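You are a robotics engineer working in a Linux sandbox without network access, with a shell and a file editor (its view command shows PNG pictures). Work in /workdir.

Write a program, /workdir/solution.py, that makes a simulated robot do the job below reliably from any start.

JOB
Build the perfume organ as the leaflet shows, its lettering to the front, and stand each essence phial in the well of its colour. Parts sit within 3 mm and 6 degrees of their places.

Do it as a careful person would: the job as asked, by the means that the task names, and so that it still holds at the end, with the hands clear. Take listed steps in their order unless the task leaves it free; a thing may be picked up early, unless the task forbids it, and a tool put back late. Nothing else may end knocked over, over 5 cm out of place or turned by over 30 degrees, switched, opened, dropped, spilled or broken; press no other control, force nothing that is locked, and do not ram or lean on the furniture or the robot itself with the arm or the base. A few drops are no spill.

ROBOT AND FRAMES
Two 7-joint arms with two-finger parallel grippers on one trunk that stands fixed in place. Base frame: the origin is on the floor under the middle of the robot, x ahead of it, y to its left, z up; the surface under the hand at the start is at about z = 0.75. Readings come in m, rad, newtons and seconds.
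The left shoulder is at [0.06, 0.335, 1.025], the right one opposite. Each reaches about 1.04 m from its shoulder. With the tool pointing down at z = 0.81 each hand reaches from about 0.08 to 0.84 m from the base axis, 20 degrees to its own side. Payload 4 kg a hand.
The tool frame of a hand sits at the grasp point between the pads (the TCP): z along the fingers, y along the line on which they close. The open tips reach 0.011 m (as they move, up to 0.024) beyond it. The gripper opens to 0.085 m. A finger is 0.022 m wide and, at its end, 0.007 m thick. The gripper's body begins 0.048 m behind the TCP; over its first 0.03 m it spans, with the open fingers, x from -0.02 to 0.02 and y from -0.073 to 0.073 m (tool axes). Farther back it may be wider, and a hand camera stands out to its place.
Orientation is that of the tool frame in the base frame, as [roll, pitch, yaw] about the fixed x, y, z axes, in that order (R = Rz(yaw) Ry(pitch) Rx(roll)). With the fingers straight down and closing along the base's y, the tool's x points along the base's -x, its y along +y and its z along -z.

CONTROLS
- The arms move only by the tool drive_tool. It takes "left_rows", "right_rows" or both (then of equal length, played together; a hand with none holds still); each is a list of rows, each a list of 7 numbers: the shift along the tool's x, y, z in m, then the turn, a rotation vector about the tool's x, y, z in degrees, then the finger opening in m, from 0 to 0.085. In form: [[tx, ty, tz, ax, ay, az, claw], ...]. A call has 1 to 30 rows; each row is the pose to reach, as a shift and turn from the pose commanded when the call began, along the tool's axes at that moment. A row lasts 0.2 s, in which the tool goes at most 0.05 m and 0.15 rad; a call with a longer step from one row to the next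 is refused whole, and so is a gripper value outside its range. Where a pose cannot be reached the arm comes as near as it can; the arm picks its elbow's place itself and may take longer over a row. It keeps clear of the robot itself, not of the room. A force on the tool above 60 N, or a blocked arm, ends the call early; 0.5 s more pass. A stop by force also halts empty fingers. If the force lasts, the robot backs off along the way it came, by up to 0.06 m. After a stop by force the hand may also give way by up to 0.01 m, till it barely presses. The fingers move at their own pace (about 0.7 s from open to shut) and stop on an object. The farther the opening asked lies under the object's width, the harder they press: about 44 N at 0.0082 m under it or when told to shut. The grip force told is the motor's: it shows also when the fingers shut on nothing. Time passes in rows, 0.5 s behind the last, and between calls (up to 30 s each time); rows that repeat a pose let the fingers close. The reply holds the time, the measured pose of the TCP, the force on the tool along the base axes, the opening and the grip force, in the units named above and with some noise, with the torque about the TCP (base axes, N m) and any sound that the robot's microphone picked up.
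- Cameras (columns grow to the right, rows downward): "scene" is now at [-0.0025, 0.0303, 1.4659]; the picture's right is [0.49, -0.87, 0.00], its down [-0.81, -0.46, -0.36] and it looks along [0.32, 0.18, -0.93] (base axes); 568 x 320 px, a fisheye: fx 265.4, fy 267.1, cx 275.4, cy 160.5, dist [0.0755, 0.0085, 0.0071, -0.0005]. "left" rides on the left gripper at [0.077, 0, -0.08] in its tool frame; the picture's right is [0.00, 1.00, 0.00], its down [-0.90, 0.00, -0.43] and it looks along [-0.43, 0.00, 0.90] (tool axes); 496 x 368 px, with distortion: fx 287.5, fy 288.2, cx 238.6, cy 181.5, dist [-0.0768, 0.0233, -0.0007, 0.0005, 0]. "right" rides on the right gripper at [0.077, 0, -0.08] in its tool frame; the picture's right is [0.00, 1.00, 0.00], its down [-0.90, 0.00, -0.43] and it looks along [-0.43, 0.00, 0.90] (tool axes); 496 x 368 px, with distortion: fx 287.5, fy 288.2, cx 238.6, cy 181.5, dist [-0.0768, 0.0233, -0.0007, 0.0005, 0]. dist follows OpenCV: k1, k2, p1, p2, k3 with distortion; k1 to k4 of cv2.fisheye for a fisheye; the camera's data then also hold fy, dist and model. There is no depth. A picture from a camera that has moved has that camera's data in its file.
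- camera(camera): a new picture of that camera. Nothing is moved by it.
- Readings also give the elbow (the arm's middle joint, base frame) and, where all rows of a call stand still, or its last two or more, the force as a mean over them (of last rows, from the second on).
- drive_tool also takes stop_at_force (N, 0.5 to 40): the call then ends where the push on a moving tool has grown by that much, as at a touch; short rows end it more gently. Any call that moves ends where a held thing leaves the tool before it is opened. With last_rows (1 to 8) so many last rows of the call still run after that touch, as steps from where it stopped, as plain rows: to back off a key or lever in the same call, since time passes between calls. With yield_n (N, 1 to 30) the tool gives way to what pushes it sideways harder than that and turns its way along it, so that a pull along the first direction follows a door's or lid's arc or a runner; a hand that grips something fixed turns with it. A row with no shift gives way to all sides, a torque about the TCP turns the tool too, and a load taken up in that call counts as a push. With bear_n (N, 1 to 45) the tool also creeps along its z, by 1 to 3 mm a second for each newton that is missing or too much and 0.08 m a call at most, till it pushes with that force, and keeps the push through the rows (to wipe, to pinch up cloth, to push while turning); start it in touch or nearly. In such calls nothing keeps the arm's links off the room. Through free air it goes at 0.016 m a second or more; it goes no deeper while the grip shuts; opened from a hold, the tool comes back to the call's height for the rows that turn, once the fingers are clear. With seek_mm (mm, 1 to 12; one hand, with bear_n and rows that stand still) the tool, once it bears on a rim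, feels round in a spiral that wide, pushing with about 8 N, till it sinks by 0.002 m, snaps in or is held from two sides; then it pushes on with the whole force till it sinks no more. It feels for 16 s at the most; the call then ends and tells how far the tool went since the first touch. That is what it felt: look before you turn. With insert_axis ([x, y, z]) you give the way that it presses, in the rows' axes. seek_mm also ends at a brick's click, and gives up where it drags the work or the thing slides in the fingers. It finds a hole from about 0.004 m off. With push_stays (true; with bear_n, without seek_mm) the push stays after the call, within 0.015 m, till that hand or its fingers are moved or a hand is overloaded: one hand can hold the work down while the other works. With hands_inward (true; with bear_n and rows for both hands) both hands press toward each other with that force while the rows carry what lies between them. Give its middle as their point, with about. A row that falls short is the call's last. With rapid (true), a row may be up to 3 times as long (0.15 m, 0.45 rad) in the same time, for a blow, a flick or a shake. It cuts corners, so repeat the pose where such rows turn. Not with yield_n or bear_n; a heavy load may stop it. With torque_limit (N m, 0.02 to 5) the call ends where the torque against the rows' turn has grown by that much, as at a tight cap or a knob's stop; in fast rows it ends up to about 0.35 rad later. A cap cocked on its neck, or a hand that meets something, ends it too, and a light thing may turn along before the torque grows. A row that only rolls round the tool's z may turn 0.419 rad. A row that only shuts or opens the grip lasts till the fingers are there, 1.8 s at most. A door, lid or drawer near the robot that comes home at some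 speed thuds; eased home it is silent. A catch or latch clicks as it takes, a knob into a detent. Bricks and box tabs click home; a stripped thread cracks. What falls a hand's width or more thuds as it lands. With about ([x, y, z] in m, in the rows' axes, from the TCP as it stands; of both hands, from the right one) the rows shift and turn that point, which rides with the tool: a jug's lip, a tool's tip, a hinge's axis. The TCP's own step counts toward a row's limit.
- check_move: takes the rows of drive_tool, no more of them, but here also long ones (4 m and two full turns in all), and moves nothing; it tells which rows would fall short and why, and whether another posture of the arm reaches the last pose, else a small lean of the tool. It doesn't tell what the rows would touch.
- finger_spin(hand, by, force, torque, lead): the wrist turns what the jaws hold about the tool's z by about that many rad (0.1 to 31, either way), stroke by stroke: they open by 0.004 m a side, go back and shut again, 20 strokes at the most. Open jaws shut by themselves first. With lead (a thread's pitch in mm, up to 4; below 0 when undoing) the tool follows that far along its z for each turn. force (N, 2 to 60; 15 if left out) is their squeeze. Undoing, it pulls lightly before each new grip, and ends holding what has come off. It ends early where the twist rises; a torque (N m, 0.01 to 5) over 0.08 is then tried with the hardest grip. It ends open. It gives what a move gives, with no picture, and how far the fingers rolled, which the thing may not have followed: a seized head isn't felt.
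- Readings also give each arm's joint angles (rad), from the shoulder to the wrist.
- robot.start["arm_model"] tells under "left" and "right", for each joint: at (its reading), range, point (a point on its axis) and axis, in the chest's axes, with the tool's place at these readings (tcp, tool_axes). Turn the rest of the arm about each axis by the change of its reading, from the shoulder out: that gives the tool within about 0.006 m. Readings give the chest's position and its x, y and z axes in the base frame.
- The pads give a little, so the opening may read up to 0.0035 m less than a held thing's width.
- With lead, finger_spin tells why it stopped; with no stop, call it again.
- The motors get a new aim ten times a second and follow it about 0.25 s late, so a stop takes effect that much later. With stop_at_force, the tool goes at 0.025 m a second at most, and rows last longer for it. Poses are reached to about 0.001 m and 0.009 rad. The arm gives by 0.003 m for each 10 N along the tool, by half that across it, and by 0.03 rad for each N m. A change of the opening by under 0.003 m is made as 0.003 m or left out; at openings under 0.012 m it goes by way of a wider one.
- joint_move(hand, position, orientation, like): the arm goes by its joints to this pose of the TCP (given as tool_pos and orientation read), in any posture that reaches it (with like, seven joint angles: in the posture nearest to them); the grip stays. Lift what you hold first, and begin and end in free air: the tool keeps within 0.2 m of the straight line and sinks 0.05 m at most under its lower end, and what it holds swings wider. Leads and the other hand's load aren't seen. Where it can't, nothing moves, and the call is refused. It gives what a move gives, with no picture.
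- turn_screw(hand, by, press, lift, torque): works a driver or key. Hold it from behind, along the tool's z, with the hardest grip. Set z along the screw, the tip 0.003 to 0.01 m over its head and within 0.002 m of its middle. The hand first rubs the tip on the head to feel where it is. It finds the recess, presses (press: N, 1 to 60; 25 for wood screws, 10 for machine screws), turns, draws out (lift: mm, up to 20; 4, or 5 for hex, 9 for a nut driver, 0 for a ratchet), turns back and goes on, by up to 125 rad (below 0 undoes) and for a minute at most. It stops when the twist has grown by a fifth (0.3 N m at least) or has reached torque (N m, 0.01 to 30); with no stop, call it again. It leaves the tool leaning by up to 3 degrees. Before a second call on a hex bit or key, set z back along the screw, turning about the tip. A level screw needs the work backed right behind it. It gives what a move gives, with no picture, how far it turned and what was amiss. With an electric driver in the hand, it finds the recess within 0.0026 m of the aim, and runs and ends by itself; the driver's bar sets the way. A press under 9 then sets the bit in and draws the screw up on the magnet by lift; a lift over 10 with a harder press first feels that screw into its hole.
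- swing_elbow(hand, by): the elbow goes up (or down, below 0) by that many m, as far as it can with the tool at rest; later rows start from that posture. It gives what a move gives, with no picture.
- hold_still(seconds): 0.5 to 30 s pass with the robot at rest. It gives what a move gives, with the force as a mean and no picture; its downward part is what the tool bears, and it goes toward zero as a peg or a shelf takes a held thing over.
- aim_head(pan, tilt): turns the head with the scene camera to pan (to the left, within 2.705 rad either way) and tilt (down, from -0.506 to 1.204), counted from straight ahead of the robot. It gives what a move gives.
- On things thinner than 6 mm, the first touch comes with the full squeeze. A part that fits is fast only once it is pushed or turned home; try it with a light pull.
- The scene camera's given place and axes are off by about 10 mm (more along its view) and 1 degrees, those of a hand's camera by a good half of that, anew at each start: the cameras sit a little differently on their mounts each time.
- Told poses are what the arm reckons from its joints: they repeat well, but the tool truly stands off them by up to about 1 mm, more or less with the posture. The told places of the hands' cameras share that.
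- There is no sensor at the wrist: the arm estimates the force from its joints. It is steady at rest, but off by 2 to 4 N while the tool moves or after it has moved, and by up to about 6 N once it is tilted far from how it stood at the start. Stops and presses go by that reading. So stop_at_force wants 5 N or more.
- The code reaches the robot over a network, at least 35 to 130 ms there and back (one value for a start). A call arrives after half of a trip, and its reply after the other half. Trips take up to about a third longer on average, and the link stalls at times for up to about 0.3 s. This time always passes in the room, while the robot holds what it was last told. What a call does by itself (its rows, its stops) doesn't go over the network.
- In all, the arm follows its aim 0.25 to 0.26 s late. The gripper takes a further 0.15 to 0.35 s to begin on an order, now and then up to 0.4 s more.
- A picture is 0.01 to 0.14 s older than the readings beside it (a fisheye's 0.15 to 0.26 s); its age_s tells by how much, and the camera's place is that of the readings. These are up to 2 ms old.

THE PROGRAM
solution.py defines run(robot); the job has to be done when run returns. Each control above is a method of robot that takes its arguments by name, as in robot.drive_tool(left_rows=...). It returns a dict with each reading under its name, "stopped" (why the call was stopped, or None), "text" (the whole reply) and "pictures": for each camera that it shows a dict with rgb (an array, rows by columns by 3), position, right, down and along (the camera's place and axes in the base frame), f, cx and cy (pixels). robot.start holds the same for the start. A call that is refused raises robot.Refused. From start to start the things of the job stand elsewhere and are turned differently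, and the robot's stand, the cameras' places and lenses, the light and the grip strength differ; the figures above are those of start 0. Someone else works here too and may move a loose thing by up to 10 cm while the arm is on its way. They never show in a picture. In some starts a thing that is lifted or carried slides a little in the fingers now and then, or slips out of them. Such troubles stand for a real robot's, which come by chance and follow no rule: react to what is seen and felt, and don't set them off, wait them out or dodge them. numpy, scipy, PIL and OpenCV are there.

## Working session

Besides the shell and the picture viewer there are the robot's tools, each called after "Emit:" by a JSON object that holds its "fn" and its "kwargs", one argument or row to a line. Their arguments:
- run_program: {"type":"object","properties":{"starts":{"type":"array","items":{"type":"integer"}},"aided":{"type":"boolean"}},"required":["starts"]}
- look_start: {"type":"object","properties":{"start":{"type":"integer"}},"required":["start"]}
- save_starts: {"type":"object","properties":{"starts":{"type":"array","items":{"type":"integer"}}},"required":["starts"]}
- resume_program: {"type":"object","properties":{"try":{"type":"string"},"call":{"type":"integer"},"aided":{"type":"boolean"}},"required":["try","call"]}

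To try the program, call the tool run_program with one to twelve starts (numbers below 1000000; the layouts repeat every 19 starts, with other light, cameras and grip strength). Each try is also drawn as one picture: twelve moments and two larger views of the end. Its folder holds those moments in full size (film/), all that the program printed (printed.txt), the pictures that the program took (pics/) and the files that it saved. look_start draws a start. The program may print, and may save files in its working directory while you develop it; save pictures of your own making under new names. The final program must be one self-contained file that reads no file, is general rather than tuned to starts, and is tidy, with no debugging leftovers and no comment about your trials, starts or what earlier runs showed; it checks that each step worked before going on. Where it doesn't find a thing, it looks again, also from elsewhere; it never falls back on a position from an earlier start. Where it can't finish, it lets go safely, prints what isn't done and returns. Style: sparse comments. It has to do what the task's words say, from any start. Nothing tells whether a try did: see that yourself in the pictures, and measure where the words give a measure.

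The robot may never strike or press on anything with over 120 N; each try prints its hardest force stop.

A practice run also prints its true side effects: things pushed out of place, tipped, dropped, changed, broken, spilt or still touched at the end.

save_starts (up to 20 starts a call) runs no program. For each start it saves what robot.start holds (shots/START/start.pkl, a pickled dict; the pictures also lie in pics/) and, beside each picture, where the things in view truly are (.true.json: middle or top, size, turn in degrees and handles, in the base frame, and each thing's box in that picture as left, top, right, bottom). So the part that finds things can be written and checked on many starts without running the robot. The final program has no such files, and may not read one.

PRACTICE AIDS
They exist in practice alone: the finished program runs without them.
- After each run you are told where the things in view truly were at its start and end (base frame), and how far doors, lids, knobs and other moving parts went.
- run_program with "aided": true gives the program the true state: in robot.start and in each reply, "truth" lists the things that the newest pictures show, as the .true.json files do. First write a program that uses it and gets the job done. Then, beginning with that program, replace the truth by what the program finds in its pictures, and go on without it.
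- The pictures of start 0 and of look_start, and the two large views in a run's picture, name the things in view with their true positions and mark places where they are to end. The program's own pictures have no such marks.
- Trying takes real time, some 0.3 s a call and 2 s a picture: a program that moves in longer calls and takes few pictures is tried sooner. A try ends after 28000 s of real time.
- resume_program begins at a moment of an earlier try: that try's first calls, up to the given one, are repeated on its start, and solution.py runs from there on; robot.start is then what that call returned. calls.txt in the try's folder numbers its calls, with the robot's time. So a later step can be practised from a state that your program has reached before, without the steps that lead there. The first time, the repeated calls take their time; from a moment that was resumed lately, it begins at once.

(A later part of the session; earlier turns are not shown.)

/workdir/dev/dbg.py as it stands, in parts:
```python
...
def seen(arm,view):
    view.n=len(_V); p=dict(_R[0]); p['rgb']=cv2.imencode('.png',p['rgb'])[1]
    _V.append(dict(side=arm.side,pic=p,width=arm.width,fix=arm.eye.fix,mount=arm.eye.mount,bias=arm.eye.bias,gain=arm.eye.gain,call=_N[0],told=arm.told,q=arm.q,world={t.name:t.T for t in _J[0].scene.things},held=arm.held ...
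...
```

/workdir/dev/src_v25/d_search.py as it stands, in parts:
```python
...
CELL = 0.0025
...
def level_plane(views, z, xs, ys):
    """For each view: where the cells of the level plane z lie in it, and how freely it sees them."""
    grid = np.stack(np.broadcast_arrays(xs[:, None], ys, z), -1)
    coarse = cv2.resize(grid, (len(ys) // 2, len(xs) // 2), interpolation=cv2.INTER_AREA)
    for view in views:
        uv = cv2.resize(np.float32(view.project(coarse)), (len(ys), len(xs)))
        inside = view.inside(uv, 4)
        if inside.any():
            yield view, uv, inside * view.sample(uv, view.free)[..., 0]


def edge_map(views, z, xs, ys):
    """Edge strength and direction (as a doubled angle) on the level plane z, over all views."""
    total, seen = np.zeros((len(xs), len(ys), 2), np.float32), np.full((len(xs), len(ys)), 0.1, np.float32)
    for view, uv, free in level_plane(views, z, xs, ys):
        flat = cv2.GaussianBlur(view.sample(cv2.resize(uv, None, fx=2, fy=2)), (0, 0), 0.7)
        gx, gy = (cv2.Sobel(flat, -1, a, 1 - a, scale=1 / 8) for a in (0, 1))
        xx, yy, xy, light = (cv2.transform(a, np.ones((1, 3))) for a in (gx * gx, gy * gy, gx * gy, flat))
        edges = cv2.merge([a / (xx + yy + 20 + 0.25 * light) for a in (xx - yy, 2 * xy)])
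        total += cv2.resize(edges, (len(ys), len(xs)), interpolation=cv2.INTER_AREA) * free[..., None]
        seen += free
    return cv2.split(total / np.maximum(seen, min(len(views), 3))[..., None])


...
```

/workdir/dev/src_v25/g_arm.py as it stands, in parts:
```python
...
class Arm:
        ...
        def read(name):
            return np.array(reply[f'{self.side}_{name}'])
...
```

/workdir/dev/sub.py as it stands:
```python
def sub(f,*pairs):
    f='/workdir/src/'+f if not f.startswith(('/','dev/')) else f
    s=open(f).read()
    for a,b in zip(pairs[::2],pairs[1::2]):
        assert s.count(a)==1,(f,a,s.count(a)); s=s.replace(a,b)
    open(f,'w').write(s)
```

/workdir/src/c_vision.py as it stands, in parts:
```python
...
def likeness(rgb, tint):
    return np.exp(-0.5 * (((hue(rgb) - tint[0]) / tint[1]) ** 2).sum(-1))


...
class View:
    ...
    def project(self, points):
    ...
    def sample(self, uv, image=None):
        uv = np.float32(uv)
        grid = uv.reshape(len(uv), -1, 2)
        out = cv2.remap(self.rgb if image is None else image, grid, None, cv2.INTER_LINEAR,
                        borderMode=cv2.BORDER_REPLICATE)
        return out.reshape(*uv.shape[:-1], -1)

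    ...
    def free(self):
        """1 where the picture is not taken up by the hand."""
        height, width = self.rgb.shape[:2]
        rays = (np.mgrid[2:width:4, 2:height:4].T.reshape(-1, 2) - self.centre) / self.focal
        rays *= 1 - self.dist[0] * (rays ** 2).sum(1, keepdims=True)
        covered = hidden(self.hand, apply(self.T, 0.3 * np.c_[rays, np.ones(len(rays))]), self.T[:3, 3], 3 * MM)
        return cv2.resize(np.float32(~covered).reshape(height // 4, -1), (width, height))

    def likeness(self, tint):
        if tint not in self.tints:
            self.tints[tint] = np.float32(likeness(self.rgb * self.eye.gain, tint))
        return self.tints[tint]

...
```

Emit:
{"fn": "run_program", "kwargs": {
  "starts": [150,151,152,153,154,155,156,157,158,159,160,161],
  "aided": false
}}

```text
start 150: the program ran to its end; ended at 1180 s after 496 calls; force stops 0; side effects: none; picture: runs/051_start150/film.png
truly, at the start (base frame, m): organ base middle [0.387, 0.091, 0.77], turned -89.0 degrees; stepped cheek middle [0.461, -0.227, 0.845], turned -180.0 degrees; stepped cheek middle [0.513, -0.227, 0.845], turned -180.0 degrees; green tier middle [0.364, 0.381, 0.767], turned -90.0 degrees; brown essence phial middle [0.346, -0.281, 0.788], turned -69.0 degrees; black essence phial middle [0.288, -0.222, 0.788], turned -134.0 degrees; teal essence phial middle [0.404, -0.163, 0.788], turned -43.0 degrees; grey essence phial middle [0.346, -0.104, 0.788], turned -108.0 degrees; pink tier middle [0.44, 0.381, 0.767], turned -90.0 degrees; red essence phial middle [0.288, -0.104, 0.788], turned -160.0 degrees; purple essence phial middle [0.416, -0.275, 0.788], turned 137.0 degrees; pink essence phial middle [0.346, -0.163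, 0.788], turned -95.0 degrees; blue essence phial middle [0.288, -0.281, 0.788], turned -121.0 degrees; cream tier middle [0.288, 0.381, 0.767], turned -90.0 degrees; yellow essence phial middle [0.404, -0.222, 0.788], turned -30.0 degrees; green essence phial middle [0.352, -0.212, 0.788], turned 34.0 degrees
truly, at the end (base frame, m): organ base middle [0.387, 0.091, 0.77], turned -89.0 degrees; stepped cheek middle [0.407, 0.203, 0.859], turned -90.0 degrees; stepped cheek middle [0.409, -0.021, 0.859], turned -89.0 degrees; green tier middle [0.351, 0.09, 0.801], turned -89.0 degrees; brown essence phial middle [0.35, 0.165, 0.826], turned 83.0 degrees; black essence phial middle [0.351, 0.116, 0.826], turned 17.0 degrees; teal essence phial middle [0.352, 0.066, 0.826], turned 107.0 degrees; grey essence phial middle [0.352, 0.015, 0.826], turned 103.0 degrees; pink tier middle [0.399, 0.09, 0.833], turned -89.0 degrees; red essence phial middle [0.398, 0.166, 0.858], turned 62.0 degrees; purple essence phial middle [0.399, 0.114, 0.858], turned -75.0 degrees; pink essence phial middle [0.4, 0.065, 0.858], turned 116.0 degrees; blue essence phial middle [0.401, 0.015, 0.858], turned 32.0 degrees; cream tier middle [0.448, 0.091, 0.865], turned -89.0 degrees; yellow essence phial middle [0.447, 0.165, 0.89], turned 59.0 degrees; green essence phial middle [0.447, 0.115, 0.89], turned 150.0 degrees
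The perfume organ is built and filled.
calls 496 sim 1179.9 pics 154 real 1710

start 151: the program ran to its end; ended at 1251 s after 537 calls; force stops 0; side effects: none; picture: runs/051_start151/film.png
truly, at the start (base frame, m): organ base middle [0.355, 0.049, 0.77], turned -89.0 degrees; stepped cheek middle [0.447, -0.268, 0.845], turned -179.0 degrees; stepped cheek middle [0.499, -0.267, 0.845], turned -179.0 degrees; green tier middle [0.343, 0.339, 0.767], turned -89.0 degrees; brown essence phial middle [0.333, -0.323, 0.788], turned -68.0 degrees; black essence phial middle [0.274, -0.265, 0.788], turned -133.0 degrees; teal essence phial middle [0.389, -0.204, 0.788], turned -42.0 degrees; grey essence phial middle [0.316, -0.144, 0.788], turned -166.0 degrees; pink tier middle [0.419, 0.34, 0.767], turned -89.0 degrees; red essence phial middle [0.273, -0.147, 0.788], turned -159.0 degrees; purple essence phial middle [0.382, -0.331, 0.788], turned 33.0 degrees; pink essence phial middle [0.331, -0.205, 0.788], turned -94.0 degrees; blue essence phial middle [0.275, -0.324, 0.788], turned -120.0 degrees; cream tier middle [0.267, 0.338, 0.767], turned -89.0 degrees; yellow essence phial middle [0.39, -0.263, 0.788], turned -29.0 degrees; green essence phial middle [0.332, -0.264, 0.788], turned -81.0 degrees
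truly, at the end (base frame, m): organ base middle [0.355, 0.049, 0.77], turned -89.0 degrees; stepped cheek middle [0.378, -0.063, 0.859], turned -90.0 degrees; stepped cheek middle [0.375, 0.161, 0.859], turned -89.0 degrees; green tier middle [0.32, 0.049, 0.801], turned -89.0 degrees; brown essence phial middle [0.319, 0.124, 0.826], turned 82.0 degrees; black essence phial middle [0.319, 0.074, 0.826], turned 17.0 degrees; teal essence phial middle [0.32, 0.024, 0.826], turned 111.0 degrees; grey essence phial middle [0.321, -0.027, 0.826], turned 53.0 degrees; pink tier middle [0.368, 0.049, 0.833], turned -89.0 degrees; red essence phial middle [0.366, 0.124, 0.858], turned 45.0 degrees; purple essence phial middle [0.367, 0.074, 0.858], turned -167.0 degrees; pink essence phial middle [0.368, 0.024, 0.858], turned 54.0 degrees; blue essence phial middle [0.369, -0.026, 0.858], turned 30.0 degrees; cream tier middle [0.415, 0.05, 0.865], turned -89.0 degrees; yellow essence phial middle [0.414, 0.125, 0.89], turned 122.0 degrees; green essence phial middle [0.414, 0.075, 0.89], turned 71.0 degrees
the black phial slipped out of the fingers
The perfume organ is built and filled.
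calls 537 sim 1251.3 pics 163 real 1777

start 152: the program ran to its end; ended at 1159 s after 494 calls; force stops 0; side effects: none; picture: runs/051_start152/film.png
truly, at the start (base frame, m): organ base middle [0.388, 0.1, 0.77], turned -90.0 degrees; stepped cheek middle [0.476, -0.218, 0.845], turned -180.0 degrees; stepped cheek middle [0.528, -0.218, 0.845], turned -180.0 degrees; green tier middle [0.379, 0.39, 0.767], turned -90.0 degrees; brown essence phial middle [0.361, -0.272, 0.788], turned -69.0 degrees; black essence phial middle [0.303, -0.213, 0.788], turned -134.0 degrees; teal essence phial middle [0.419, -0.154, 0.788], turned -43.0 degrees; grey essence phial middle [0.361, -0.095, 0.788], turned -108.0 degrees; pink tier middle [0.455, 0.39, 0.767], turned -90.0 degrees; red essence phial middle [0.303, -0.095, 0.788], turned -160.0 degrees; purple essence phial middle [0.419, -0.272, 0.788], turned -17.0 degrees; pink essence phial middle [0.361, -0.154, 0.788], turned -95.0 degrees; blue essence phial middle [0.313, -0.26, 0.788], turned 116.0 degrees; cream tier middle [0.239, 0.363, 0.764], turned -91.0 degrees; yellow essence phial middle [0.419, -0.213, 0.788], turned -30.0 degrees; green essence phial middle [0.361, -0.213, 0.788], turned -82.0 degrees
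truly, at the end (base frame, m): organ base middle [0.388, 0.1, 0.77], turned -90.0 degrees; stepped cheek middle [0.409, 0.212, 0.859], turned -90.0 degrees; stepped cheek middle [0.409, -0.012, 0.859], turned -90.0 degrees; green tier middle [0.352, 0.099, 0.801], turned -90.0 degrees; brown essence phial middle [0.352, 0.174, 0.826], turned 81.0 degrees; black essence phial middle [0.352, 0.124, 0.826], turned 16.0 degrees; teal essence phial middle [0.352, 0.075, 0.826], turned 83.0 degrees; grey essence phial middle [0.352, 0.025, 0.826], turned 108.0 degrees; pink tier middle [0.4, 0.099, 0.833], turned -90.0 degrees; red essence phial middle [0.4, 0.174, 0.858], turned 73.0 degrees; purple essence phial middle [0.4, 0.124, 0.858], turned 134.0 degrees; pink essence phial middle [0.4, 0.075, 0.858], turned 112.0 degrees; blue essence phial middle [0.4, 0.025, 0.858], turned 169.0 degrees; cream tier middle [0.448, 0.1, 0.865], turned -90.0 degrees; yellow essence phial middle [0.447, 0.175, 0.89], turned 69.0 degrees; green essence phial middle [0.447, 0.124, 0.89], turned 48.0 degrees
The perfume organ is built and filled.
calls 494 sim 1159.3 pics 154 real 1746

start 153: the program ran to its end; ended at 1129 s after 510 calls; force stops 0; side effects: none; picture: runs/051_start153/film.png
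truly, at the start (base frame, m): organ base middle [0.469, -0.009, 0.77], turned 83.0 degrees; stepped cheek middle [0.506, -0.324, 0.845], turned 180.0 degrees; stepped cheek middle [0.558, -0.324, 0.845], turned 180.0 degrees; green tier middle [0.41, 0.284, 0.767], turned -90.0 degrees; brown essence phial middle [0.391, -0.378, 0.788], turned -69.0 degrees; black essence phial middle [0.333, -0.319, 0.788], turned -134.0 degrees; teal essence phial middle [0.449, -0.26, 0.788], turned -43.0 degrees; grey essence phial middle [0.4, -0.208, 0.788], turned 140.0 degrees; pink tier middle [0.486, 0.284, 0.767], turned -90.0 degrees; red essence phial middle [0.333, -0.201, 0.788], turned -160.0 degrees; purple essence phial middle [0.449, -0.378, 0.788], turned -17.0 degrees; pink essence phial middle [0.391, -0.26, 0.788], turned -95.0 degrees; blue essence phial middle [0.333, -0.378, 0.788], turned -121.0 degrees; cream tier middle [0.334, 0.284, 0.767], turned -90.0 degrees; yellow essence phial middle [0.452, -0.306, 0.788], turned 68.0 degrees; green essence phial middle [0.391, -0.319, 0.788], turned -82.0 degrees
truly, at the end (base frame, m): organ base middle [0.469, -0.009, 0.77], turned 83.0 degrees; stepped cheek middle [0.461, 0.105, 0.859], turned 83.0 degrees; stepped cheek middle [0.435, -0.118, 0.859], turned 83.0 degrees; green tier middle [0.504, -0.014, 0.801], turned 83.0 degrees; brown essence phial middle [0.496, -0.088, 0.826], turned -106.0 degrees; black essence phial middle [0.501, -0.038, 0.826], turned -172.0 degrees; teal essence phial middle [0.508, 0.011, 0.826], turned -79.0 degrees; grey essence phial middle [0.514, 0.061, 0.826], turned 94.0 degrees; pink tier middle [0.457, -0.008, 0.833], turned 83.0 degrees; red essence phial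 middle [0.448, -0.083, 0.858], turned 164.0 degrees; purple essence phial middle [0.454, -0.032, 0.858], turned -52.0 degrees; pink essence phial middle [0.46, 0.018, 0.858], turned -135.0 degrees; blue essence phial middle [0.466, 0.067, 0.858], turned -159.0 degrees; cream tier middle [0.409, -0.002, 0.865], turned 83.0 degrees; name crest middle [0.376, 0.003, 0.956], turned 83.0 degrees; strip holder middle [0.556, -0.019, 0.805], turned 78.0 degrees
the pink tier is not where it was
The perfume organ is built and filled.
calls 510 sim 1129.0 pics 168 real 1942

start 154: the program ran to its end; ended at 1175 s after 503 calls; force stops 0; side effects: none; picture: runs/051_start154/film.png
truly, at the start (base frame, m): organ base middle [0.388, 0.052, 0.77], turned -89.0 degrees; stepped cheek middle [0.482, -0.264, 0.845], turned -179.0 degrees; stepped cheek middle [0.534, -0.263, 0.845], turned -179.0 degrees; green tier middle [0.373, 0.342, 0.767], turned -89.0 degrees; brown essence phial middle [0.371, -0.33, 0.788], turned 118.0 degrees; black essence phial middle [0.309, -0.262, 0.788], turned -133.0 degrees; teal essence phial middle [0.424, -0.201, 0.788], turned -42.0 degrees; grey essence phial middle [0.374, -0.141, 0.788], turned -133.0 degrees; pink tier middle [0.449, 0.344, 0.767], turned -89.0 degrees; red essence phial middle [0.307, -0.144, 0.788], turned -159.0 degrees; purple essence phial middle [0.427, -0.319, 0.788], turned -16.0 degrees; pink essence phial middle [0.366, -0.202, 0.788], turned -94.0 degrees; blue essence phial middle [0.311, -0.321, 0.788], turned -120.0 degrees; cream tier middle [0.237, 0.344, 0.765], turned 84.0 degrees; yellow essence phial middle [0.425, -0.26, 0.788], turned -29.0 degrees; green essence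 phial middle [0.367, -0.261, 0.788], turned -81.0 degrees
truly, at the end (base frame, m): organ base middle [0.388, 0.052, 0.77], turned -89.0 degrees; stepped cheek middle [0.407, 0.164, 0.859], turned -89.0 degrees; stepped cheek middle [0.412, -0.06, 0.859], turned -89.0 degrees; green tier middle [0.353, 0.051, 0.801], turned -89.0 degrees; brown essence phial middle [0.351, 0.126, 0.826], turned -90.0 degrees; black essence phial middle [0.352, 0.076, 0.826], turned 21.0 degrees; teal essence phial middle [0.353, 0.026, 0.826], turned 109.0 degrees; grey essence phial middle [0.355, -0.025, 0.826], turned 79.0 degrees; pink tier middle [0.401, 0.052, 0.833], turned -89.0 degrees; red essence phial middle [0.399, 0.127, 0.858], turned 74.0 degrees; purple essence phial middle [0.4, 0.077, 0.858], turned 137.0 degrees; pink essence phial middle [0.401, 0.027, 0.858], turned 56.0 degrees; blue essence phial middle [0.402, -0.023, 0.858], turned 35.0 degrees; cream tier middle [0.449, 0.053, 0.865], turned -89.0 degrees; yellow essence phial middle [0.447, 0.128, 0.89], turned 122.0 degrees; green essence phial middle [0.447, 0.079, 0.89], turned 70.0 degrees
The perfume organ is built and filled.
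calls 503 sim 1175.1 pics 154 real 1739

start 155: the program ran to its end; ended at 1393 s after 540 calls; force stops 0; side effects: none; picture: runs/051_start155/film.png
truly, at the start (base frame, m): organ base middle [0.574, 0.036, 0.77], turned -2.0 degrees; stepped cheek middle [0.619, -0.277, 0.845], turned 180.0 degrees; stepped cheek middle [0.671, -0.277, 0.845], turned 180.0 degrees; green tier middle [0.524, 0.331, 0.767], turned -90.0 degrees; brown essence phial middle [0.504, -0.331, 0.788], turned -69.0 degrees; black essence phial middle [0.446, -0.272, 0.788], turned -134.0 degrees; teal essence phial middle [0.563, -0.213, 0.788], turned -43.0 degrees; grey essence phial middle [0.505, -0.154, 0.788], turned -108.0 degrees; pink tier middle [0.6, 0.331, 0.767], turned -90.0 degrees; red essence phial middle [0.447, -0.154, 0.788], turned -160.0 degrees; purple essence phial middle [0.562, -0.331, 0.788], turned -17.0 degrees; pink essence phial middle [0.505, -0.213, 0.788], turned -95.0 degrees; blue essence phial middle [0.446, -0.331, 0.788], turned -121.0 degrees; cream tier middle [0.448, 0.331, 0.767], turned -90.0 degrees; yellow essence phial middle [0.578, -0.288, 0.788], turned -81.0 degrees; green essence phial middle [0.504, -0.272, 0.788], turned -82.0 degrees
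truly, at the end (base frame, m): organ base middle [0.574, 0.036, 0.77], turned -2.0 degrees; stepped cheek middle [0.464, 0.062, 0.859], turned -2.0 degrees; stepped cheek middle [0.688, 0.052, 0.859], turned -2.0 degrees; green tier middle [0.573, 0.0, 0.801], turned -3.0 degrees; brown essence phial middle [0.498, 0.003, 0.826], turned 163.0 degrees; black essence phial middle [0.548, 0.002, 0.826], turned 103.0 degrees; teal essence phial middle [0.598, 0.0, 0.826], turned 167.0 degrees; grey essence phial middle [0.649, -0.003, 0.826], turned 108.0 degrees; pink tier middle [0.576, 0.048, 0.833], turned -2.0 degrees; red essence phial middle [0.501, 0.05, 0.858], turned 147.0 degrees; purple essence phial middle [0.551, 0.049, 0.858], turned -141.0 degrees; pink essence phial middle [0.601, 0.047, 0.858], turned 142.0 degrees; blue essence phial middle [0.651, 0.044, 0.858], turned 117.0 degrees; cream tier middle [0.578, 0.096, 0.865], turned -2.0 degrees; yellow essence phial middle [0.503, 0.1, 0.89], turned 126.0 degrees; green essence phial middle [0.554, 0.097, 0.89], turned 156.0 degrees
the green tier is not where it was
the crest slipped out of the fingers
The perfume organ is built and filled.
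calls 540 sim 1393.4 pics 171 real 1925

start 156: the program ran to its end; ended at 1180 s after 542 calls; force stops 0; side effects: none; picture: runs/051_start156/film.png
truly, at the start (base frame, m): organ base middle [0.371, 0.049, 0.77], turned -88.0 degrees; stepped cheek middle [0.47, -0.265, 0.845], turned -178.0 degrees; stepped cheek middle [0.522, -0.263, 0.845], turned -178.0 degrees; green tier middle [0.351, 0.339, 0.767], turned -88.0 degrees; brown essence phial middle [0.357, -0.323, 0.788], turned -67.0 degrees; black essence phial middle [0.297, -0.266, 0.788], turned -132.0 degrees; teal essence phial middle [0.411, -0.203, 0.788], turned -41.0 degrees; grey essence phial middle [0.351, -0.146, 0.788], turned -106.0 degrees; pink tier middle [0.427, 0.342, 0.767], turned -88.0 degrees; red essence phial middle [0.293, -0.149, 0.788], turned -158.0 degrees; purple essence phial middle [0.415, -0.321, 0.788], turned -15.0 degrees; pink essence phial middle [0.353, -0.205, 0.788], turned -93.0 degrees; blue essence phial middle [0.299, -0.325, 0.788], turned -119.0 degrees; cream tier middle [0.275, 0.336, 0.767], turned -88.0 degrees; yellow essence phial middle [0.427, -0.25, 0.788], turned 33.0 degrees; green essence phial middle [0.355, -0.264, 0.788], turned -80.0 degrees
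truly, at the end (base frame, m): organ base middle [0.371, 0.05, 0.77], turned -88.0 degrees; stepped cheek middle [0.388, 0.162, 0.859], turned -88.0 degrees; stepped cheek middle [0.396, -0.062, 0.859], turned -88.0 degrees; green tier middle [0.335, 0.048, 0.801], turned -88.0 degrees; brown essence phial middle [0.333, 0.123, 0.826], turned 86.0 degrees; black essence phial middle [0.334, 0.072, 0.826], turned 22.0 degrees; teal essence phial middle [0.336, 0.023, 0.826], turned 105.0 degrees; grey essence phial middle [0.338, -0.028, 0.826], turned 125.0 degrees; pink tier middle [0.383, 0.049, 0.833], turned -88.0 degrees; red essence phial middle [0.38, 0.124, 0.858], turned 52.0 degrees; purple essence phial middle [0.383, 0.074, 0.858], turned 138.0 degrees; pink essence phial middle [0.384, 0.024, 0.858], turned 59.0 degrees; blue essence phial middle [0.386, -0.026, 0.858], turned 33.0 degrees; cream tier middle [0.431, 0.052, 0.865], turned -88.0 degrees; yellow essence phial middle [0.428, 0.127, 0.89], turned 124.0 degrees; green essence phial middle [0.43, 0.076, 0.89], turned 70.0 degrees
the green tier is not where it was
The perfume organ is built and filled.
calls 542 sim 1180.0 pics 167 real 2269

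start 157: the program did not end by itself; ended at 99 s after 45 calls; force stops 0; side effects: none; picture: runs/051_start157/film.png
truly, at the start (base frame, m): organ base middle [0.488, 0.1, 0.77], turned -90.0 degrees; stepped cheek middle [0.576, -0.218, 0.845], turned 180.0 degrees; stepped cheek middle [0.628, -0.218, 0.845], turned 180.0 degrees; green tier middle [0.479, 0.39, 0.767], turned -90.0 degrees; brown essence phial middle [0.461, -0.272, 0.788], turned -69.0 degrees; black essence phial middle [0.393, -0.203, 0.788], turned -111.0 degrees; teal essence phial middle [0.519, -0.154, 0.788], turned -43.0 degrees; grey essence phial middle [0.461, -0.095, 0.788], turned -108.0 degrees; pink tier middle [0.555, 0.39, 0.767], turned -90.0 degrees; red essence phial middle [0.403, -0.095, 0.788], turned -160.0 degrees; purple essence phial middle [0.519, -0.272, 0.788], turned -17.0 degrees; pink essence phial middle [0.461, -0.154, 0.788], turned -95.0 degrees; blue essence phial middle [0.403, -0.272, 0.788], turned -121.0 degrees; cream tier middle [0.403, 0.39, 0.767], turned -90.0 degrees; yellow essence phial middle [0.519, -0.213, 0.788], turned -30.0 degrees; green essence phial middle [0.461, -0.213, 0.788], turned -82.0 degrees
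truly, at the end (base frame, m): organ base middle [0.488, 0.1, 0.77], turned -90.0 degrees; stepped cheek middle [0.576, -0.218, 0.845], turned 180.0 degrees; stepped cheek middle [0.628, -0.218, 0.845], turned 180.0 degrees; green tier middle [0.479, 0.39, 0.767], turned -90.0 degrees; brown essence phial middle [0.461, -0.272, 0.788], turned -69.0 degrees; black essence phial middle [0.393, -0.203, 0.788], turned -111.0 degrees; teal essence phial middle [0.519, -0.154, 0.788], turned -43.0 degrees; grey essence phial middle [0.461, -0.095, 0.788], turned -108.0 degrees; pink tier middle [0.555, 0.39, 0.767], turned -90.0 degrees; red essence phial middle [0.403, -0.095, 0.788], turned -160.0 degrees; purple essence phial middle [0.519, -0.272, 0.788], turned -17.0 degrees; pink essence phial middle [0.461, -0.154, 0.788], turned -95.0 degrees; blue essence phial middle [0.403, -0.272, 0.788], turned -121.0 degrees; cream tier middle [0.403, 0.39, 0.767], turned -90.0 degrees; yellow essence phial middle [0.519, -0.213, 0.788], turned -30.0 degrees; green essence phial middle [0.461, -0.213, 0.788], turned -82.0 degrees

start 158: the program ran to its end; ended at 813 s after 465 calls; force stops 0; side effects: none; picture: runs/051_start158/film.png
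truly, at the start (base frame, m): organ base middle [0.467, 0.02, 0.77], turned -176.0 degrees; stepped cheek middle [0.576, -0.318, 0.845], turned -180.0 degrees; stepped cheek middle [0.628, -0.318, 0.845], turned -180.0 degrees; green tier middle [0.48, 0.325, 0.767], turned -95.0 degrees; brown essence phial middle [0.461, -0.372, 0.788], turned -69.0 degrees; black essence phial middle [0.392, -0.297, 0.788], turned -2.0 degrees; teal essence phial middle [0.519, -0.254, 0.788], turned -43.0 degrees; grey essence phial middle [0.461, -0.195, 0.788], turned -108.0 degrees; pink tier middle [0.555, 0.29, 0.767], turned -90.0 degrees; red essence phial middle [0.403, -0.195, 0.788], turned -160.0 degrees; purple essence phial middle [0.519, -0.372, 0.788], turned -17.0 degrees; pink essence phial middle [0.461, -0.254, 0.788], turned -95.0 degrees; blue essence phial middle [0.406, -0.39, 0.788], turned 65.0 degrees; cream tier middle [0.403, 0.29, 0.767], turned -90.0 degrees; yellow essence phial middle [0.519, -0.313, 0.788], turned -30.0 degrees; green essence phial middle [0.461, -0.313, 0.788], turned -82.0 degrees
truly, at the end (base frame, m): organ base middle [0.467, 0.02, 0.77], turned -176.0 degrees; stepped cheek middle [0.58, 0.007, 0.859], turned -176.0 degrees; stepped cheek middle [0.357, -0.008, 0.859], turned -176.0 degrees; green tier middle [0.465, 0.057, 0.801], turned -176.0 degrees; brown essence phial middle [0.54, 0.063, 0.826], turned -6.0 degrees; black essence phial middle [0.49, 0.06, 0.826], turned 61.0 degrees; teal essence phial middle [0.44, 0.056, 0.826], turned 22.0 degrees; grey essence phial middle [0.39, 0.053, 0.826], turned -50.0 degrees; pink tier middle [0.468, 0.009, 0.833], turned -176.0 degrees; red essence phial middle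 [0.543, 0.015, 0.858], turned -97.0 degrees; purple essence phial middle [0.493, 0.011, 0.858], turned 46.0 degrees; pink essence phial middle [0.443, 0.008, 0.858], turned -31.0 degrees; blue essence phial middle [0.394, 0.005, 0.858], turned 128.0 degrees; cream tier middle [0.472, -0.039, 0.865], turned -176.0 degrees; yellow essence phial middle [0.546, -0.034, 0.89], turned 34.0 degrees; green essence phial middle [0.496, -0.038, 0.89], turned -18.0 degrees
The perfume organ is built and filled.
calls 465 sim 812.6 pics 154 real 1501

start 159: the program ran to its end; ended at 997 s after 531 calls; force stops 0; side effects: none; picture: runs/051_start159/film.png
truly, at the start (base frame, m): organ base middle [0.488, 0.1, 0.77], turned -90.0 degrees; stepped cheek middle [0.576, -0.218, 0.845], turned -180.0 degrees; stepped cheek middle [0.628, -0.218, 0.845], turned -180.0 degrees; green tier middle [0.479, 0.39, 0.767], turned -90.0 degrees; brown essence phial middle [0.456, -0.288, 0.788], turned 96.0 degrees; black essence phial middle [0.403, -0.213, 0.788], turned -134.0 degrees; teal essence phial middle [0.519, -0.154, 0.788], turned -43.0 degrees; grey essence phial middle [0.461, -0.095, 0.788], turned -108.0 degrees; pink tier middle [0.555, 0.39, 0.767], turned -90.0 degrees; red essence phial middle [0.403, -0.095, 0.788], turned -160.0 degrees; purple essence phial middle [0.519, -0.272, 0.788], turned -17.0 degrees; pink essence phial middle [0.458, -0.17, 0.788], turned 177.0 degrees; blue essence phial middle [0.403, -0.272, 0.788], turned -121.0 degrees; cream tier middle [0.37, 0.399, 0.767], turned -99.0 degrees; yellow essence phial middle [0.519, -0.213, 0.788], turned -30.0 degrees; green essence phial middle [0.461, -0.213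, 0.788], turned -82.0 degrees
truly, at the end (base frame, m): organ base middle [0.488, 0.1, 0.77], turned -90.0 degrees; stepped cheek middle [0.51, -0.012, 0.859], turned -90.0 degrees; stepped cheek middle [0.509, 0.213, 0.859], turned -90.0 degrees; green tier middle [0.452, 0.101, 0.801], turned -90.0 degrees; brown essence phial middle [0.451, 0.176, 0.826], turned -113.0 degrees; black essence phial middle [0.452, 0.126, 0.826], turned 17.0 degrees; teal essence phial middle [0.452, 0.075, 0.826], turned 86.0 degrees; grey essence phial middle [0.453, 0.026, 0.826], turned 102.0 degrees; pink tier middle [0.5, 0.101, 0.833], turned -90.0 degrees; red essence phial middle [0.5, 0.175, 0.858], turned 45.0 degrees; purple essence phial middle [0.5, 0.126, 0.858], turned 133.0 degrees; pink essence phial middle [0.499, 0.076, 0.858], turned -35.0 degrees; blue essence phial middle [0.5, 0.026, 0.858], turned 30.0 degrees; cream tier middle [0.548, 0.101, 0.865], turned -90.0 degrees; yellow essence phial middle [0.548, 0.176, 0.89], turned 62.0 degrees; green essence phial middle [0.548, 0.126, 0.89], turned 163.0 degrees
the green tier is not where it was
The perfume organ is built and filled.
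calls 531 sim 996.5 pics 163 real 1619

start 160: the program ran to its end; ended at 1209 s after 525 calls; force stops 0; side effects: none; picture: runs/051_start160/film.png
truly, at the start (base frame, m): organ base middle [0.488, 0.1, 0.77], turned -90.0 degrees; stepped cheek middle [0.576, -0.218, 0.845], turned -180.0 degrees; stepped cheek middle [0.628, -0.218, 0.845], turned -180.0 degrees; green tier middle [0.494, 0.395, 0.767], turned -90.0 degrees; brown essence phial middle [0.464, -0.289, 0.788], turned -139.0 degrees; black essence phial middle [0.403, -0.213, 0.788], turned -134.0 degrees; teal essence phial middle [0.519, -0.154, 0.788], turned -43.0 degrees; grey essence phial middle [0.461, -0.095, 0.788], turned -108.0 degrees; pink tier middle [0.555, 0.39, 0.767], turned -90.0 degrees; red essence phial middle [0.403, -0.095, 0.788], turned -160.0 degrees; purple essence phial middle [0.519, -0.272, 0.788], turned -17.0 degrees; pink essence phial middle [0.461, -0.154, 0.788], turned -95.0 degrees; blue essence phial middle [0.403, -0.272, 0.788], turned -121.0 degrees; cream tier middle [0.403, 0.39, 0.767], turned -90.0 degrees; yellow essence phial middle [0.519, -0.213, 0.788], turned -30.0 degrees; green essence phial middle [0.461, -0.213, 0.788], turned -82.0 degrees
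truly, at the end (base frame, m): organ base middle [0.488, 0.1, 0.77], turned -90.0 degrees; stepped cheek middle [0.509, -0.012, 0.859], turned -90.0 degrees; stepped cheek middle [0.51, 0.212, 0.859], turned -90.0 degrees; green tier middle [0.452, 0.1, 0.801], turned -90.0 degrees; brown essence phial middle [0.453, 0.175, 0.826], turned 12.0 degrees; black essence phial middle [0.453, 0.126, 0.826], turned 15.0 degrees; teal essence phial middle [0.453, 0.075, 0.826], turned 102.0 degrees; grey essence phial middle [0.452, 0.025, 0.826], turned 36.0 degrees; pink tier middle [0.501, 0.1, 0.833], turned -90.0 degrees; red essence phial middle [0.501, 0.175, 0.858], turned 50.0 degrees; purple essence phial middle [0.501, 0.125, 0.858], turned 130.0 degrees; pink essence phial middle [0.501, 0.075, 0.858], turned 25.0 degrees; blue essence phial middle [0.501, 0.025, 0.858], turned 30.0 degrees; cream tier middle [0.549, 0.1, 0.865], turned -90.0 degrees; yellow essence phial middle [0.548, 0.175, 0.89], turned 60.0 degrees; green essence phial middle [0.549, 0.124, 0.89], turned 10.0 degrees
The perfume organ is built and filled.
calls 525 sim 1209.1 pics 160 real 1970

start 161: the program ran to its end; ended at 1165 s after 495 calls; force stops 0; side effects: none; picture: runs/051_start161/film.png
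truly, at the start (base frame, m): organ base middle [0.442, 0.0, 0.77], turned -90.0 degrees; stepped cheek middle [0.531, -0.318, 0.845], turned -180.0 degrees; stepped cheek middle [0.583, -0.318, 0.845], turned -180.0 degrees; green tier middle [0.433, 0.29, 0.767], turned -90.0 degrees; brown essence phial middle [0.416, -0.372, 0.788], turned -69.0 degrees; black essence phial middle [0.358, -0.313, 0.788], turned -134.0 degrees; teal essence phial middle [0.474, -0.254, 0.788], turned -43.0 degrees; grey essence phial middle [0.416, -0.195, 0.788], turned -108.0 degrees; pink tier middle [0.509, 0.29, 0.767], turned -90.0 degrees; red essence phial middle [0.358, -0.195, 0.788], turned -160.0 degrees; purple essence phial middle [0.474, -0.372, 0.788], turned -17.0 degrees; pink essence phial middle [0.416, -0.254, 0.788], turned -95.0 degrees; blue essence phial middle [0.342, -0.36, 0.788], turned -167.0 degrees; cream tier middle [0.347, 0.308, 0.767], turned -90.0 degrees; yellow essence phial middle [0.474, -0.313, 0.788], turned -30.0 degrees; green essence phial middle [0.416, -0.313, 0.788], turned -82.0 degrees
truly, at the end (base frame, m): organ base middle [0.443, 0.0, 0.77], turned -90.0 degrees; stepped cheek middle [0.464, 0.112, 0.859], turned -90.0 degrees; stepped cheek middle [0.464, -0.112, 0.859], turned -90.0 degrees; green tier middle [0.407, -0.001, 0.801], turned -90.0 degrees; brown essence phial middle [0.407, 0.074, 0.826], turned 82.0 degrees; black essence phial middle [0.406, 0.023, 0.826], turned 16.0 degrees; teal essence phial middle [0.407, -0.026, 0.826], turned 85.0 degrees; grey essence phial middle [0.407, -0.076, 0.826], turned 33.0 degrees; pink tier middle [0.455, -0.001, 0.833], turned -90.0 degrees; red essence phial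 middle [0.456, 0.075, 0.858], turned -12.0 degrees; purple essence phial middle [0.455, 0.024, 0.858], turned 133.0 degrees; pink essence phial middle [0.455, -0.026, 0.858], turned 53.0 degrees; blue essence phial middle [0.455, -0.076, 0.858], turned -17.0 degrees; cream tier middle [0.503, -0.001, 0.865], turned -90.0 degrees; yellow essence phial middle [0.503, 0.074, 0.89], turned 120.0 degrees; green essence phial middle [0.503, 0.025, 0.89], turned 70.0 degrees
The perfume organ is built and filled.
calls 495 sim 1165.3 pics 154 real 1688
```

```bash
cd /workdir; ls -la runs/051_start157 runs/051_start157/pics | head -60; cat runs/051_start157/printed.txt | tail -20; tail -8 runs/051_start157/calls.txt | cut -c1-200; free -m; df -h /workdir /tmp
```

```text
runs/051_start157:
total 1408
drwxr-xr-x   4 agent agent    4096 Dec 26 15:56 .
drwxr-xr-x 165 agent agent    4096 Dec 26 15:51 ..
-rw-r--r--   1 agent agent     854 Jan  1  1970 calls.txt
drwxr-xr-x   2 agent agent    4096 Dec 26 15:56 film
-rw-r--r--   1 agent agent 1312791 Jan  1  1970 film.png
drwxr-xr-x   2 agent agent    4096 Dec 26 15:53 pics
-rw-r--r--   1 agent agent       0 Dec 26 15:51 printed.txt
-rw-r--r--   1 agent agent  102770 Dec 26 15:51 solution.py

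runs/051_start157/pics:
total 5828
drwxr-xr-x 2 agent agent   4096 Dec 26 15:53 .
drwxr-xr-x 4 agent agent   4096 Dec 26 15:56 ..
-rw-r--r-- 1 agent agent    275 Jan  1  1970 000_left.json
-rw-r--r-- 1 agent agent 251029 Jan  1  1970 000_left.png
-rw-r--r-- 1 agent agent    270 Jan  1  1970 000_right.json
-rw-r--r-- 1 agent agent 259303 Jan  1  1970 000_right.png
-rw-r--r-- 1 agent agent    275 Jan  1  1970 000_scene.json
-rw-r--r-- 1 agent agent 220607 Jan  1  1970 000_scene.png
-rw-r--r-- 1 agent agent    276 Jan  1  1970 006_right.json
-rw-r--r-- 1 agent agent 248824 Jan  1  1970 006_right.png
-rw-r--r-- 1 agent agent    276 Jan  1  1970 008_right.json
-rw-r--r-- 1 agent agent 249902 Jan  1  1970 008_right.png
-rw-r--r-- 1 agent agent    270 Jan  1  1970 010_right.json
-rw-r--r-- 1 agent agent 258135 Jan  1  1970 010_right.png
-rw-r--r-- 1 agent agent    268 Jan  1  1970 013_right.json
-rw-r--r-- 1 agent agent 250836 Jan  1  1970 013_right.png
-rw-r--r-- 1 agent agent    269 Jan  1  1970 015_right.json
-rw-r--r-- 1 agent agent 247214 Jan  1  1970 015_right.png
-rw-r--r-- 1 agent agent    271 Jan  1  1970 017_right.json
-rw-r--r-- 1 agent agent 264645 Jan  1  1970 017_right.png
-rw-r--r-- 1 agent agent    275 Jan  1  1970 020_right.json
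-rw-r--r-- 1 agent agent 293995 Jan  1  1970 020_right.png
-rw-r--r-- 1 agent agent    280 Jan  1  1970 022_right.json
-rw-r--r-- 1 agent agent 284365 Jan  1  1970 022_right.png
-rw-r--r-- 1 agent agent    275 Jan  1  1970 025_right.json
-rw-r--r-- 1 agent agent 269072 Jan  1  1970 025_right.png
-rw-r--r-- 1 agent agent    281 Jan  1  1970 027_right.json
-rw-r--r-- 1 agent agent 269022 Jan  1  1970 027_right.png
-rw-r--r-- 1 agent agent    268 Jan  1  1970 031_left.json
-rw-r--r-- 1 agent agent 228740 Jan  1  1970 031_left.png
-rw-r--r-- 1 agent agent    269 Jan  1  1970 034_left.json
-rw-r--r-- 1 agent agent 242067 Jan  1  1970 034_left.png
-rw-r--r-- 1 agent agent    268 Jan  1  1970 036_left.json
-rw-r--r-- 1 agent agent 246878 Jan  1  1970 036_left.png
-rw-r--r-- 1 agent agent    269 Jan  1  1970 038_left.json
-rw-r--r-- 1 agent agent 225773 Jan  1  1970 038_left.png
-rw-r--r-- 1 agent agent    269 Jan  1  1970 041_left.json
-rw-r--r-- 1 agent agent 219986 Jan  1  1970 041_left.png
-rw-r--r-- 1 agent agent    268 Jan  1  1970 043_left.json
-rw-r--r-- 1 agent agent 236623 Jan  1  1970 043_left.png
-rw-r--r-- 1 agent agent    275 Jan  1  1970 046_left.json
-rw-r--r-- 1 agent agent 274487 Jan  1  1970 046_left.png
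-rw-r--r-- 1 agent agent    279 Jan  1  1970 048_left.json
-rw-r--r-- 1 agent agent 260198 Jan  1  1970 048_left.png
-rw-r--r-- 1 agent agent    280 Jan  1  1970 051_left.json
-rw-r--r-- 1 agent agent 251804 Jan  1  1970 051_left.png
-rw-r--r-- 1 agent agent    277 Jan  1  1970 056_left.json
38 87.1 s drive_tool
39 87.3 s camera
40 90.8 s drive_tool
41 90.9 s camera
42 92.8 s drive_tool
43 95.3 s joint_move
44 98.5 s drive_tool
45 98.6 s camera
               total        used        free      shared  buff/cache   available
Mem:            3984         403        3109          13         725        3580
Swap:              0           0           0
Filesystem      Size  Used Avail Use% Mounted on
/dev/vda        252G   14G   68G  17% /
/dev/vda        252G   14G   68G  17% /
```

View /workdir/runs/051_start157/film.png

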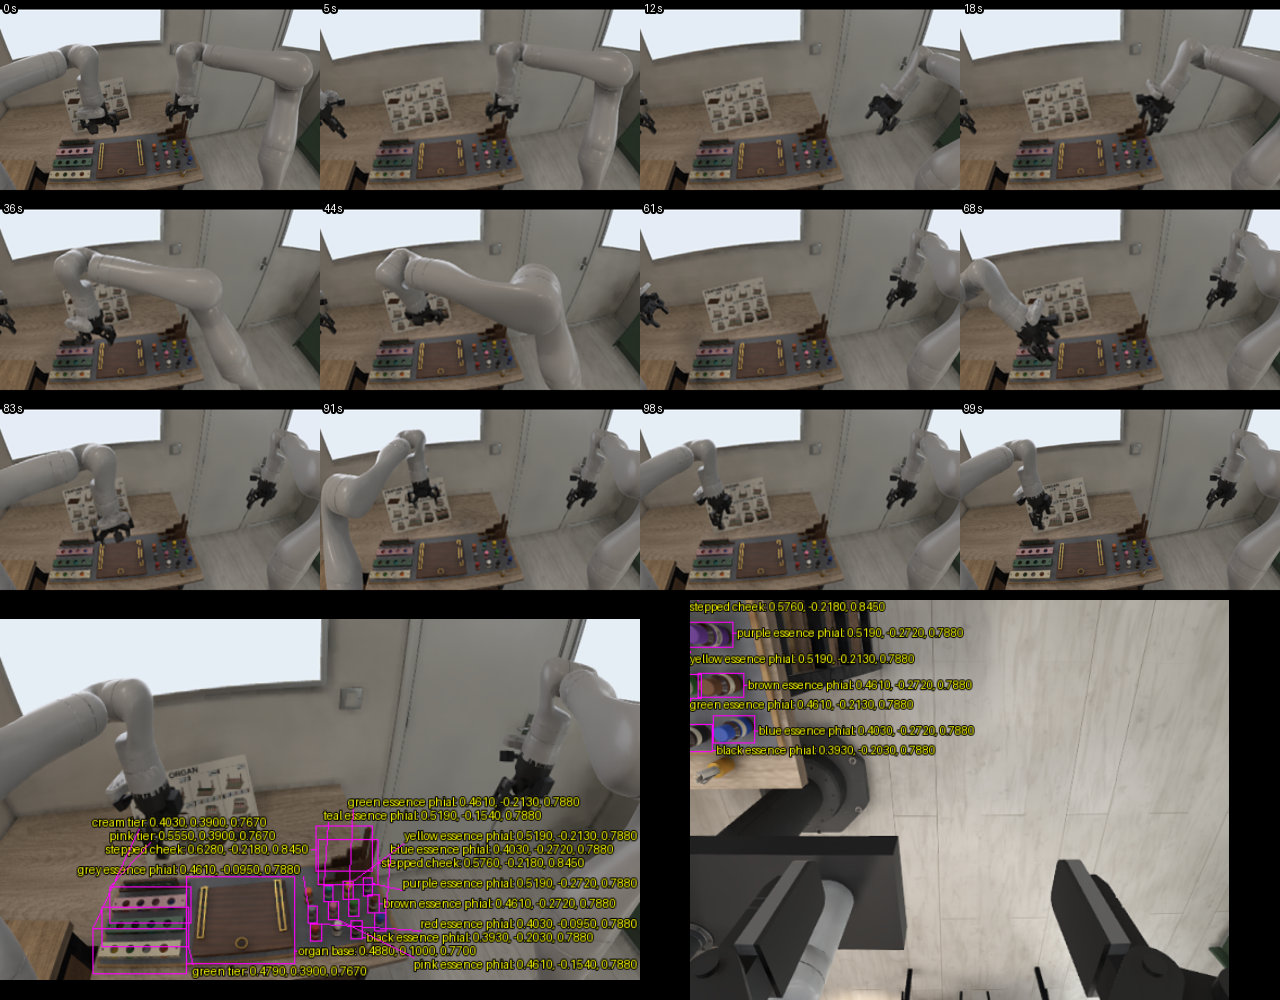

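```bash
cd /workdir; python3 - <<'E'
exec(open('/workdir/dev/sub.py').read())
sub('d_search.py','''    """For each view: where the cells of the level plane z lie in it, and how freely it sees them."""
    grid = np.stack(np.broadcast_arrays(xs[:, None], ys, z), -1)
    coarse = cv2.resize(grid, (len(ys) // 2, len(xs) // 2), interpolation=cv2.INTER_AREA)
    for view in views:
        uv = cv2.resize(np.float32(view.project(coarse)), (len(ys), len(xs)))
        inside = view.inside(uv, 4)
        if inside.any():
            yield view, uv, inside * view.sample(uv, view.free)[..., 0]
''','''    """For each view: the window of the level plane z that it shows, where its cells lie in it, and how freely it sees them."""
    coarse = np.stack(np.broadcast_arrays(xs[::2, None] + CELL / 2, ys[::2] + CELL / 2, z), -1)
    for view in views:
        uv = cv2.resize(np.float32(view.project(coarse)), (len(ys), len(xs)))
        inside = view.inside(uv, 4)
        if inside.any():
            j, i, wide, high = cv2.boundingRect(np.uint8(inside))
            window = np.s_[max(i - 2, 0):i + high + 2, max(j - 2, 0):j + wide + 2]
            yield view, window, uv[window], inside[window] * view.sample(uv[window], view.free)[..., 0]
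''',
'''    for view, uv, free in level_plane(views, z, xs, ys):
        flat =''','''    for view, window, uv, free in level_plane(views, z, xs, ys):
        flat =''',
'''        total += cv2.resize(edges, (len(ys), len(xs)), interpolation=cv2.INTER_AREA) * free[..., None]
        seen += free
''','''        total[window] += cv2.resize(edges, free.shape[::-1], interpolation=cv2.INTER_AREA) * free[..., None]
        seen[window] += free
''',
'''    for view, uv, free in level_plane(views, z, xs, ys):
        total += view.sample(uv, view.likeness(tint))[..., 0] * free
        seen += free
''','''    for view, window, uv, free in level_plane(views, z, xs, ys):
        total[window] += view.sample(uv, view.likeness(tint))[..., 0] * free
        seen[window] += free
''')
E
sed -i 's/^D=pickle.load(open(d+.\/views.pkl.,.rb.))\[.views.\]; base=\(.*\); D=D\[:20\];/D=pickle.load(open(d+"\/views.pkl","rb"))["views"]; base=\1; LAST={e["side"]:e for e in D[:22]}; LAST={s:[e for e in D if e["side"]==s and e["world"]["leaflet"] is not None][0] for s in ("left","right")}; D=D[:20];/' dev/t_mem.py
sed -i "s/l=\[x for x in D if x\['side'\]==e\['side'\]\]\[-1\]/l=LAST[e['side']]/; s/=e\['fix'\],e\['mount'\],e\['gain'\]/=l['fix'],l['mount'],l['gain']/" dev/t_mem.py; sed -i 's/base=\[e.*\]\[12\];/base=[e["world"]["base"] for e in D if e["world"]["leaflet"] is not None][0];/' dev/t_mem.py; cat dev/t_mem.py | sed -n 6,12p; timeout 500 python3 dev/t_mem.py 051_start150
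```

```text
d=glob.glob('/workdir/runs/'+sys.argv[1])[0]
D=pickle.load(open(d+"/views.pkl","rb"))["views"]; base=[e["world"]["base"] for e in D if e["world"]["leaflet"] is not None][0]; LAST={e["side"]:e for e in D[:22]}; LAST={s:[e for e in D if e["side"]==s and e["world"]["leaflet"] is not None][0] for s in ("left","right")}; D=D[:20]; print('loaded',rss())
V=[]
for e in D:
    p=dict(e['pic']); p['rgb']=cv2.imdecode(p['rgb'],1); eye=Eye(); l=LAST[e['side']]
    eye.fix,eye.mount,eye.gain=l['fix'],l['mount'],l['gain']; V.append(View(p,eye,e['width']))
print('views',rss())
imports rss 99 peak 99
loaded rss 103 peak 133
views rss 150 peak 150
find_base rss 170 peak 192 8.551990032196045
1 1 rss 226 peak 269 10.6
2 1 rss 227 peak 275 9.2
3 1 rss 223 peak 275 6.8
4 1 rss 223 peak 275 6.6
5 1 rss 230 peak 275 9.3
6 1 rss 227 peak 275 1.7
[]
```

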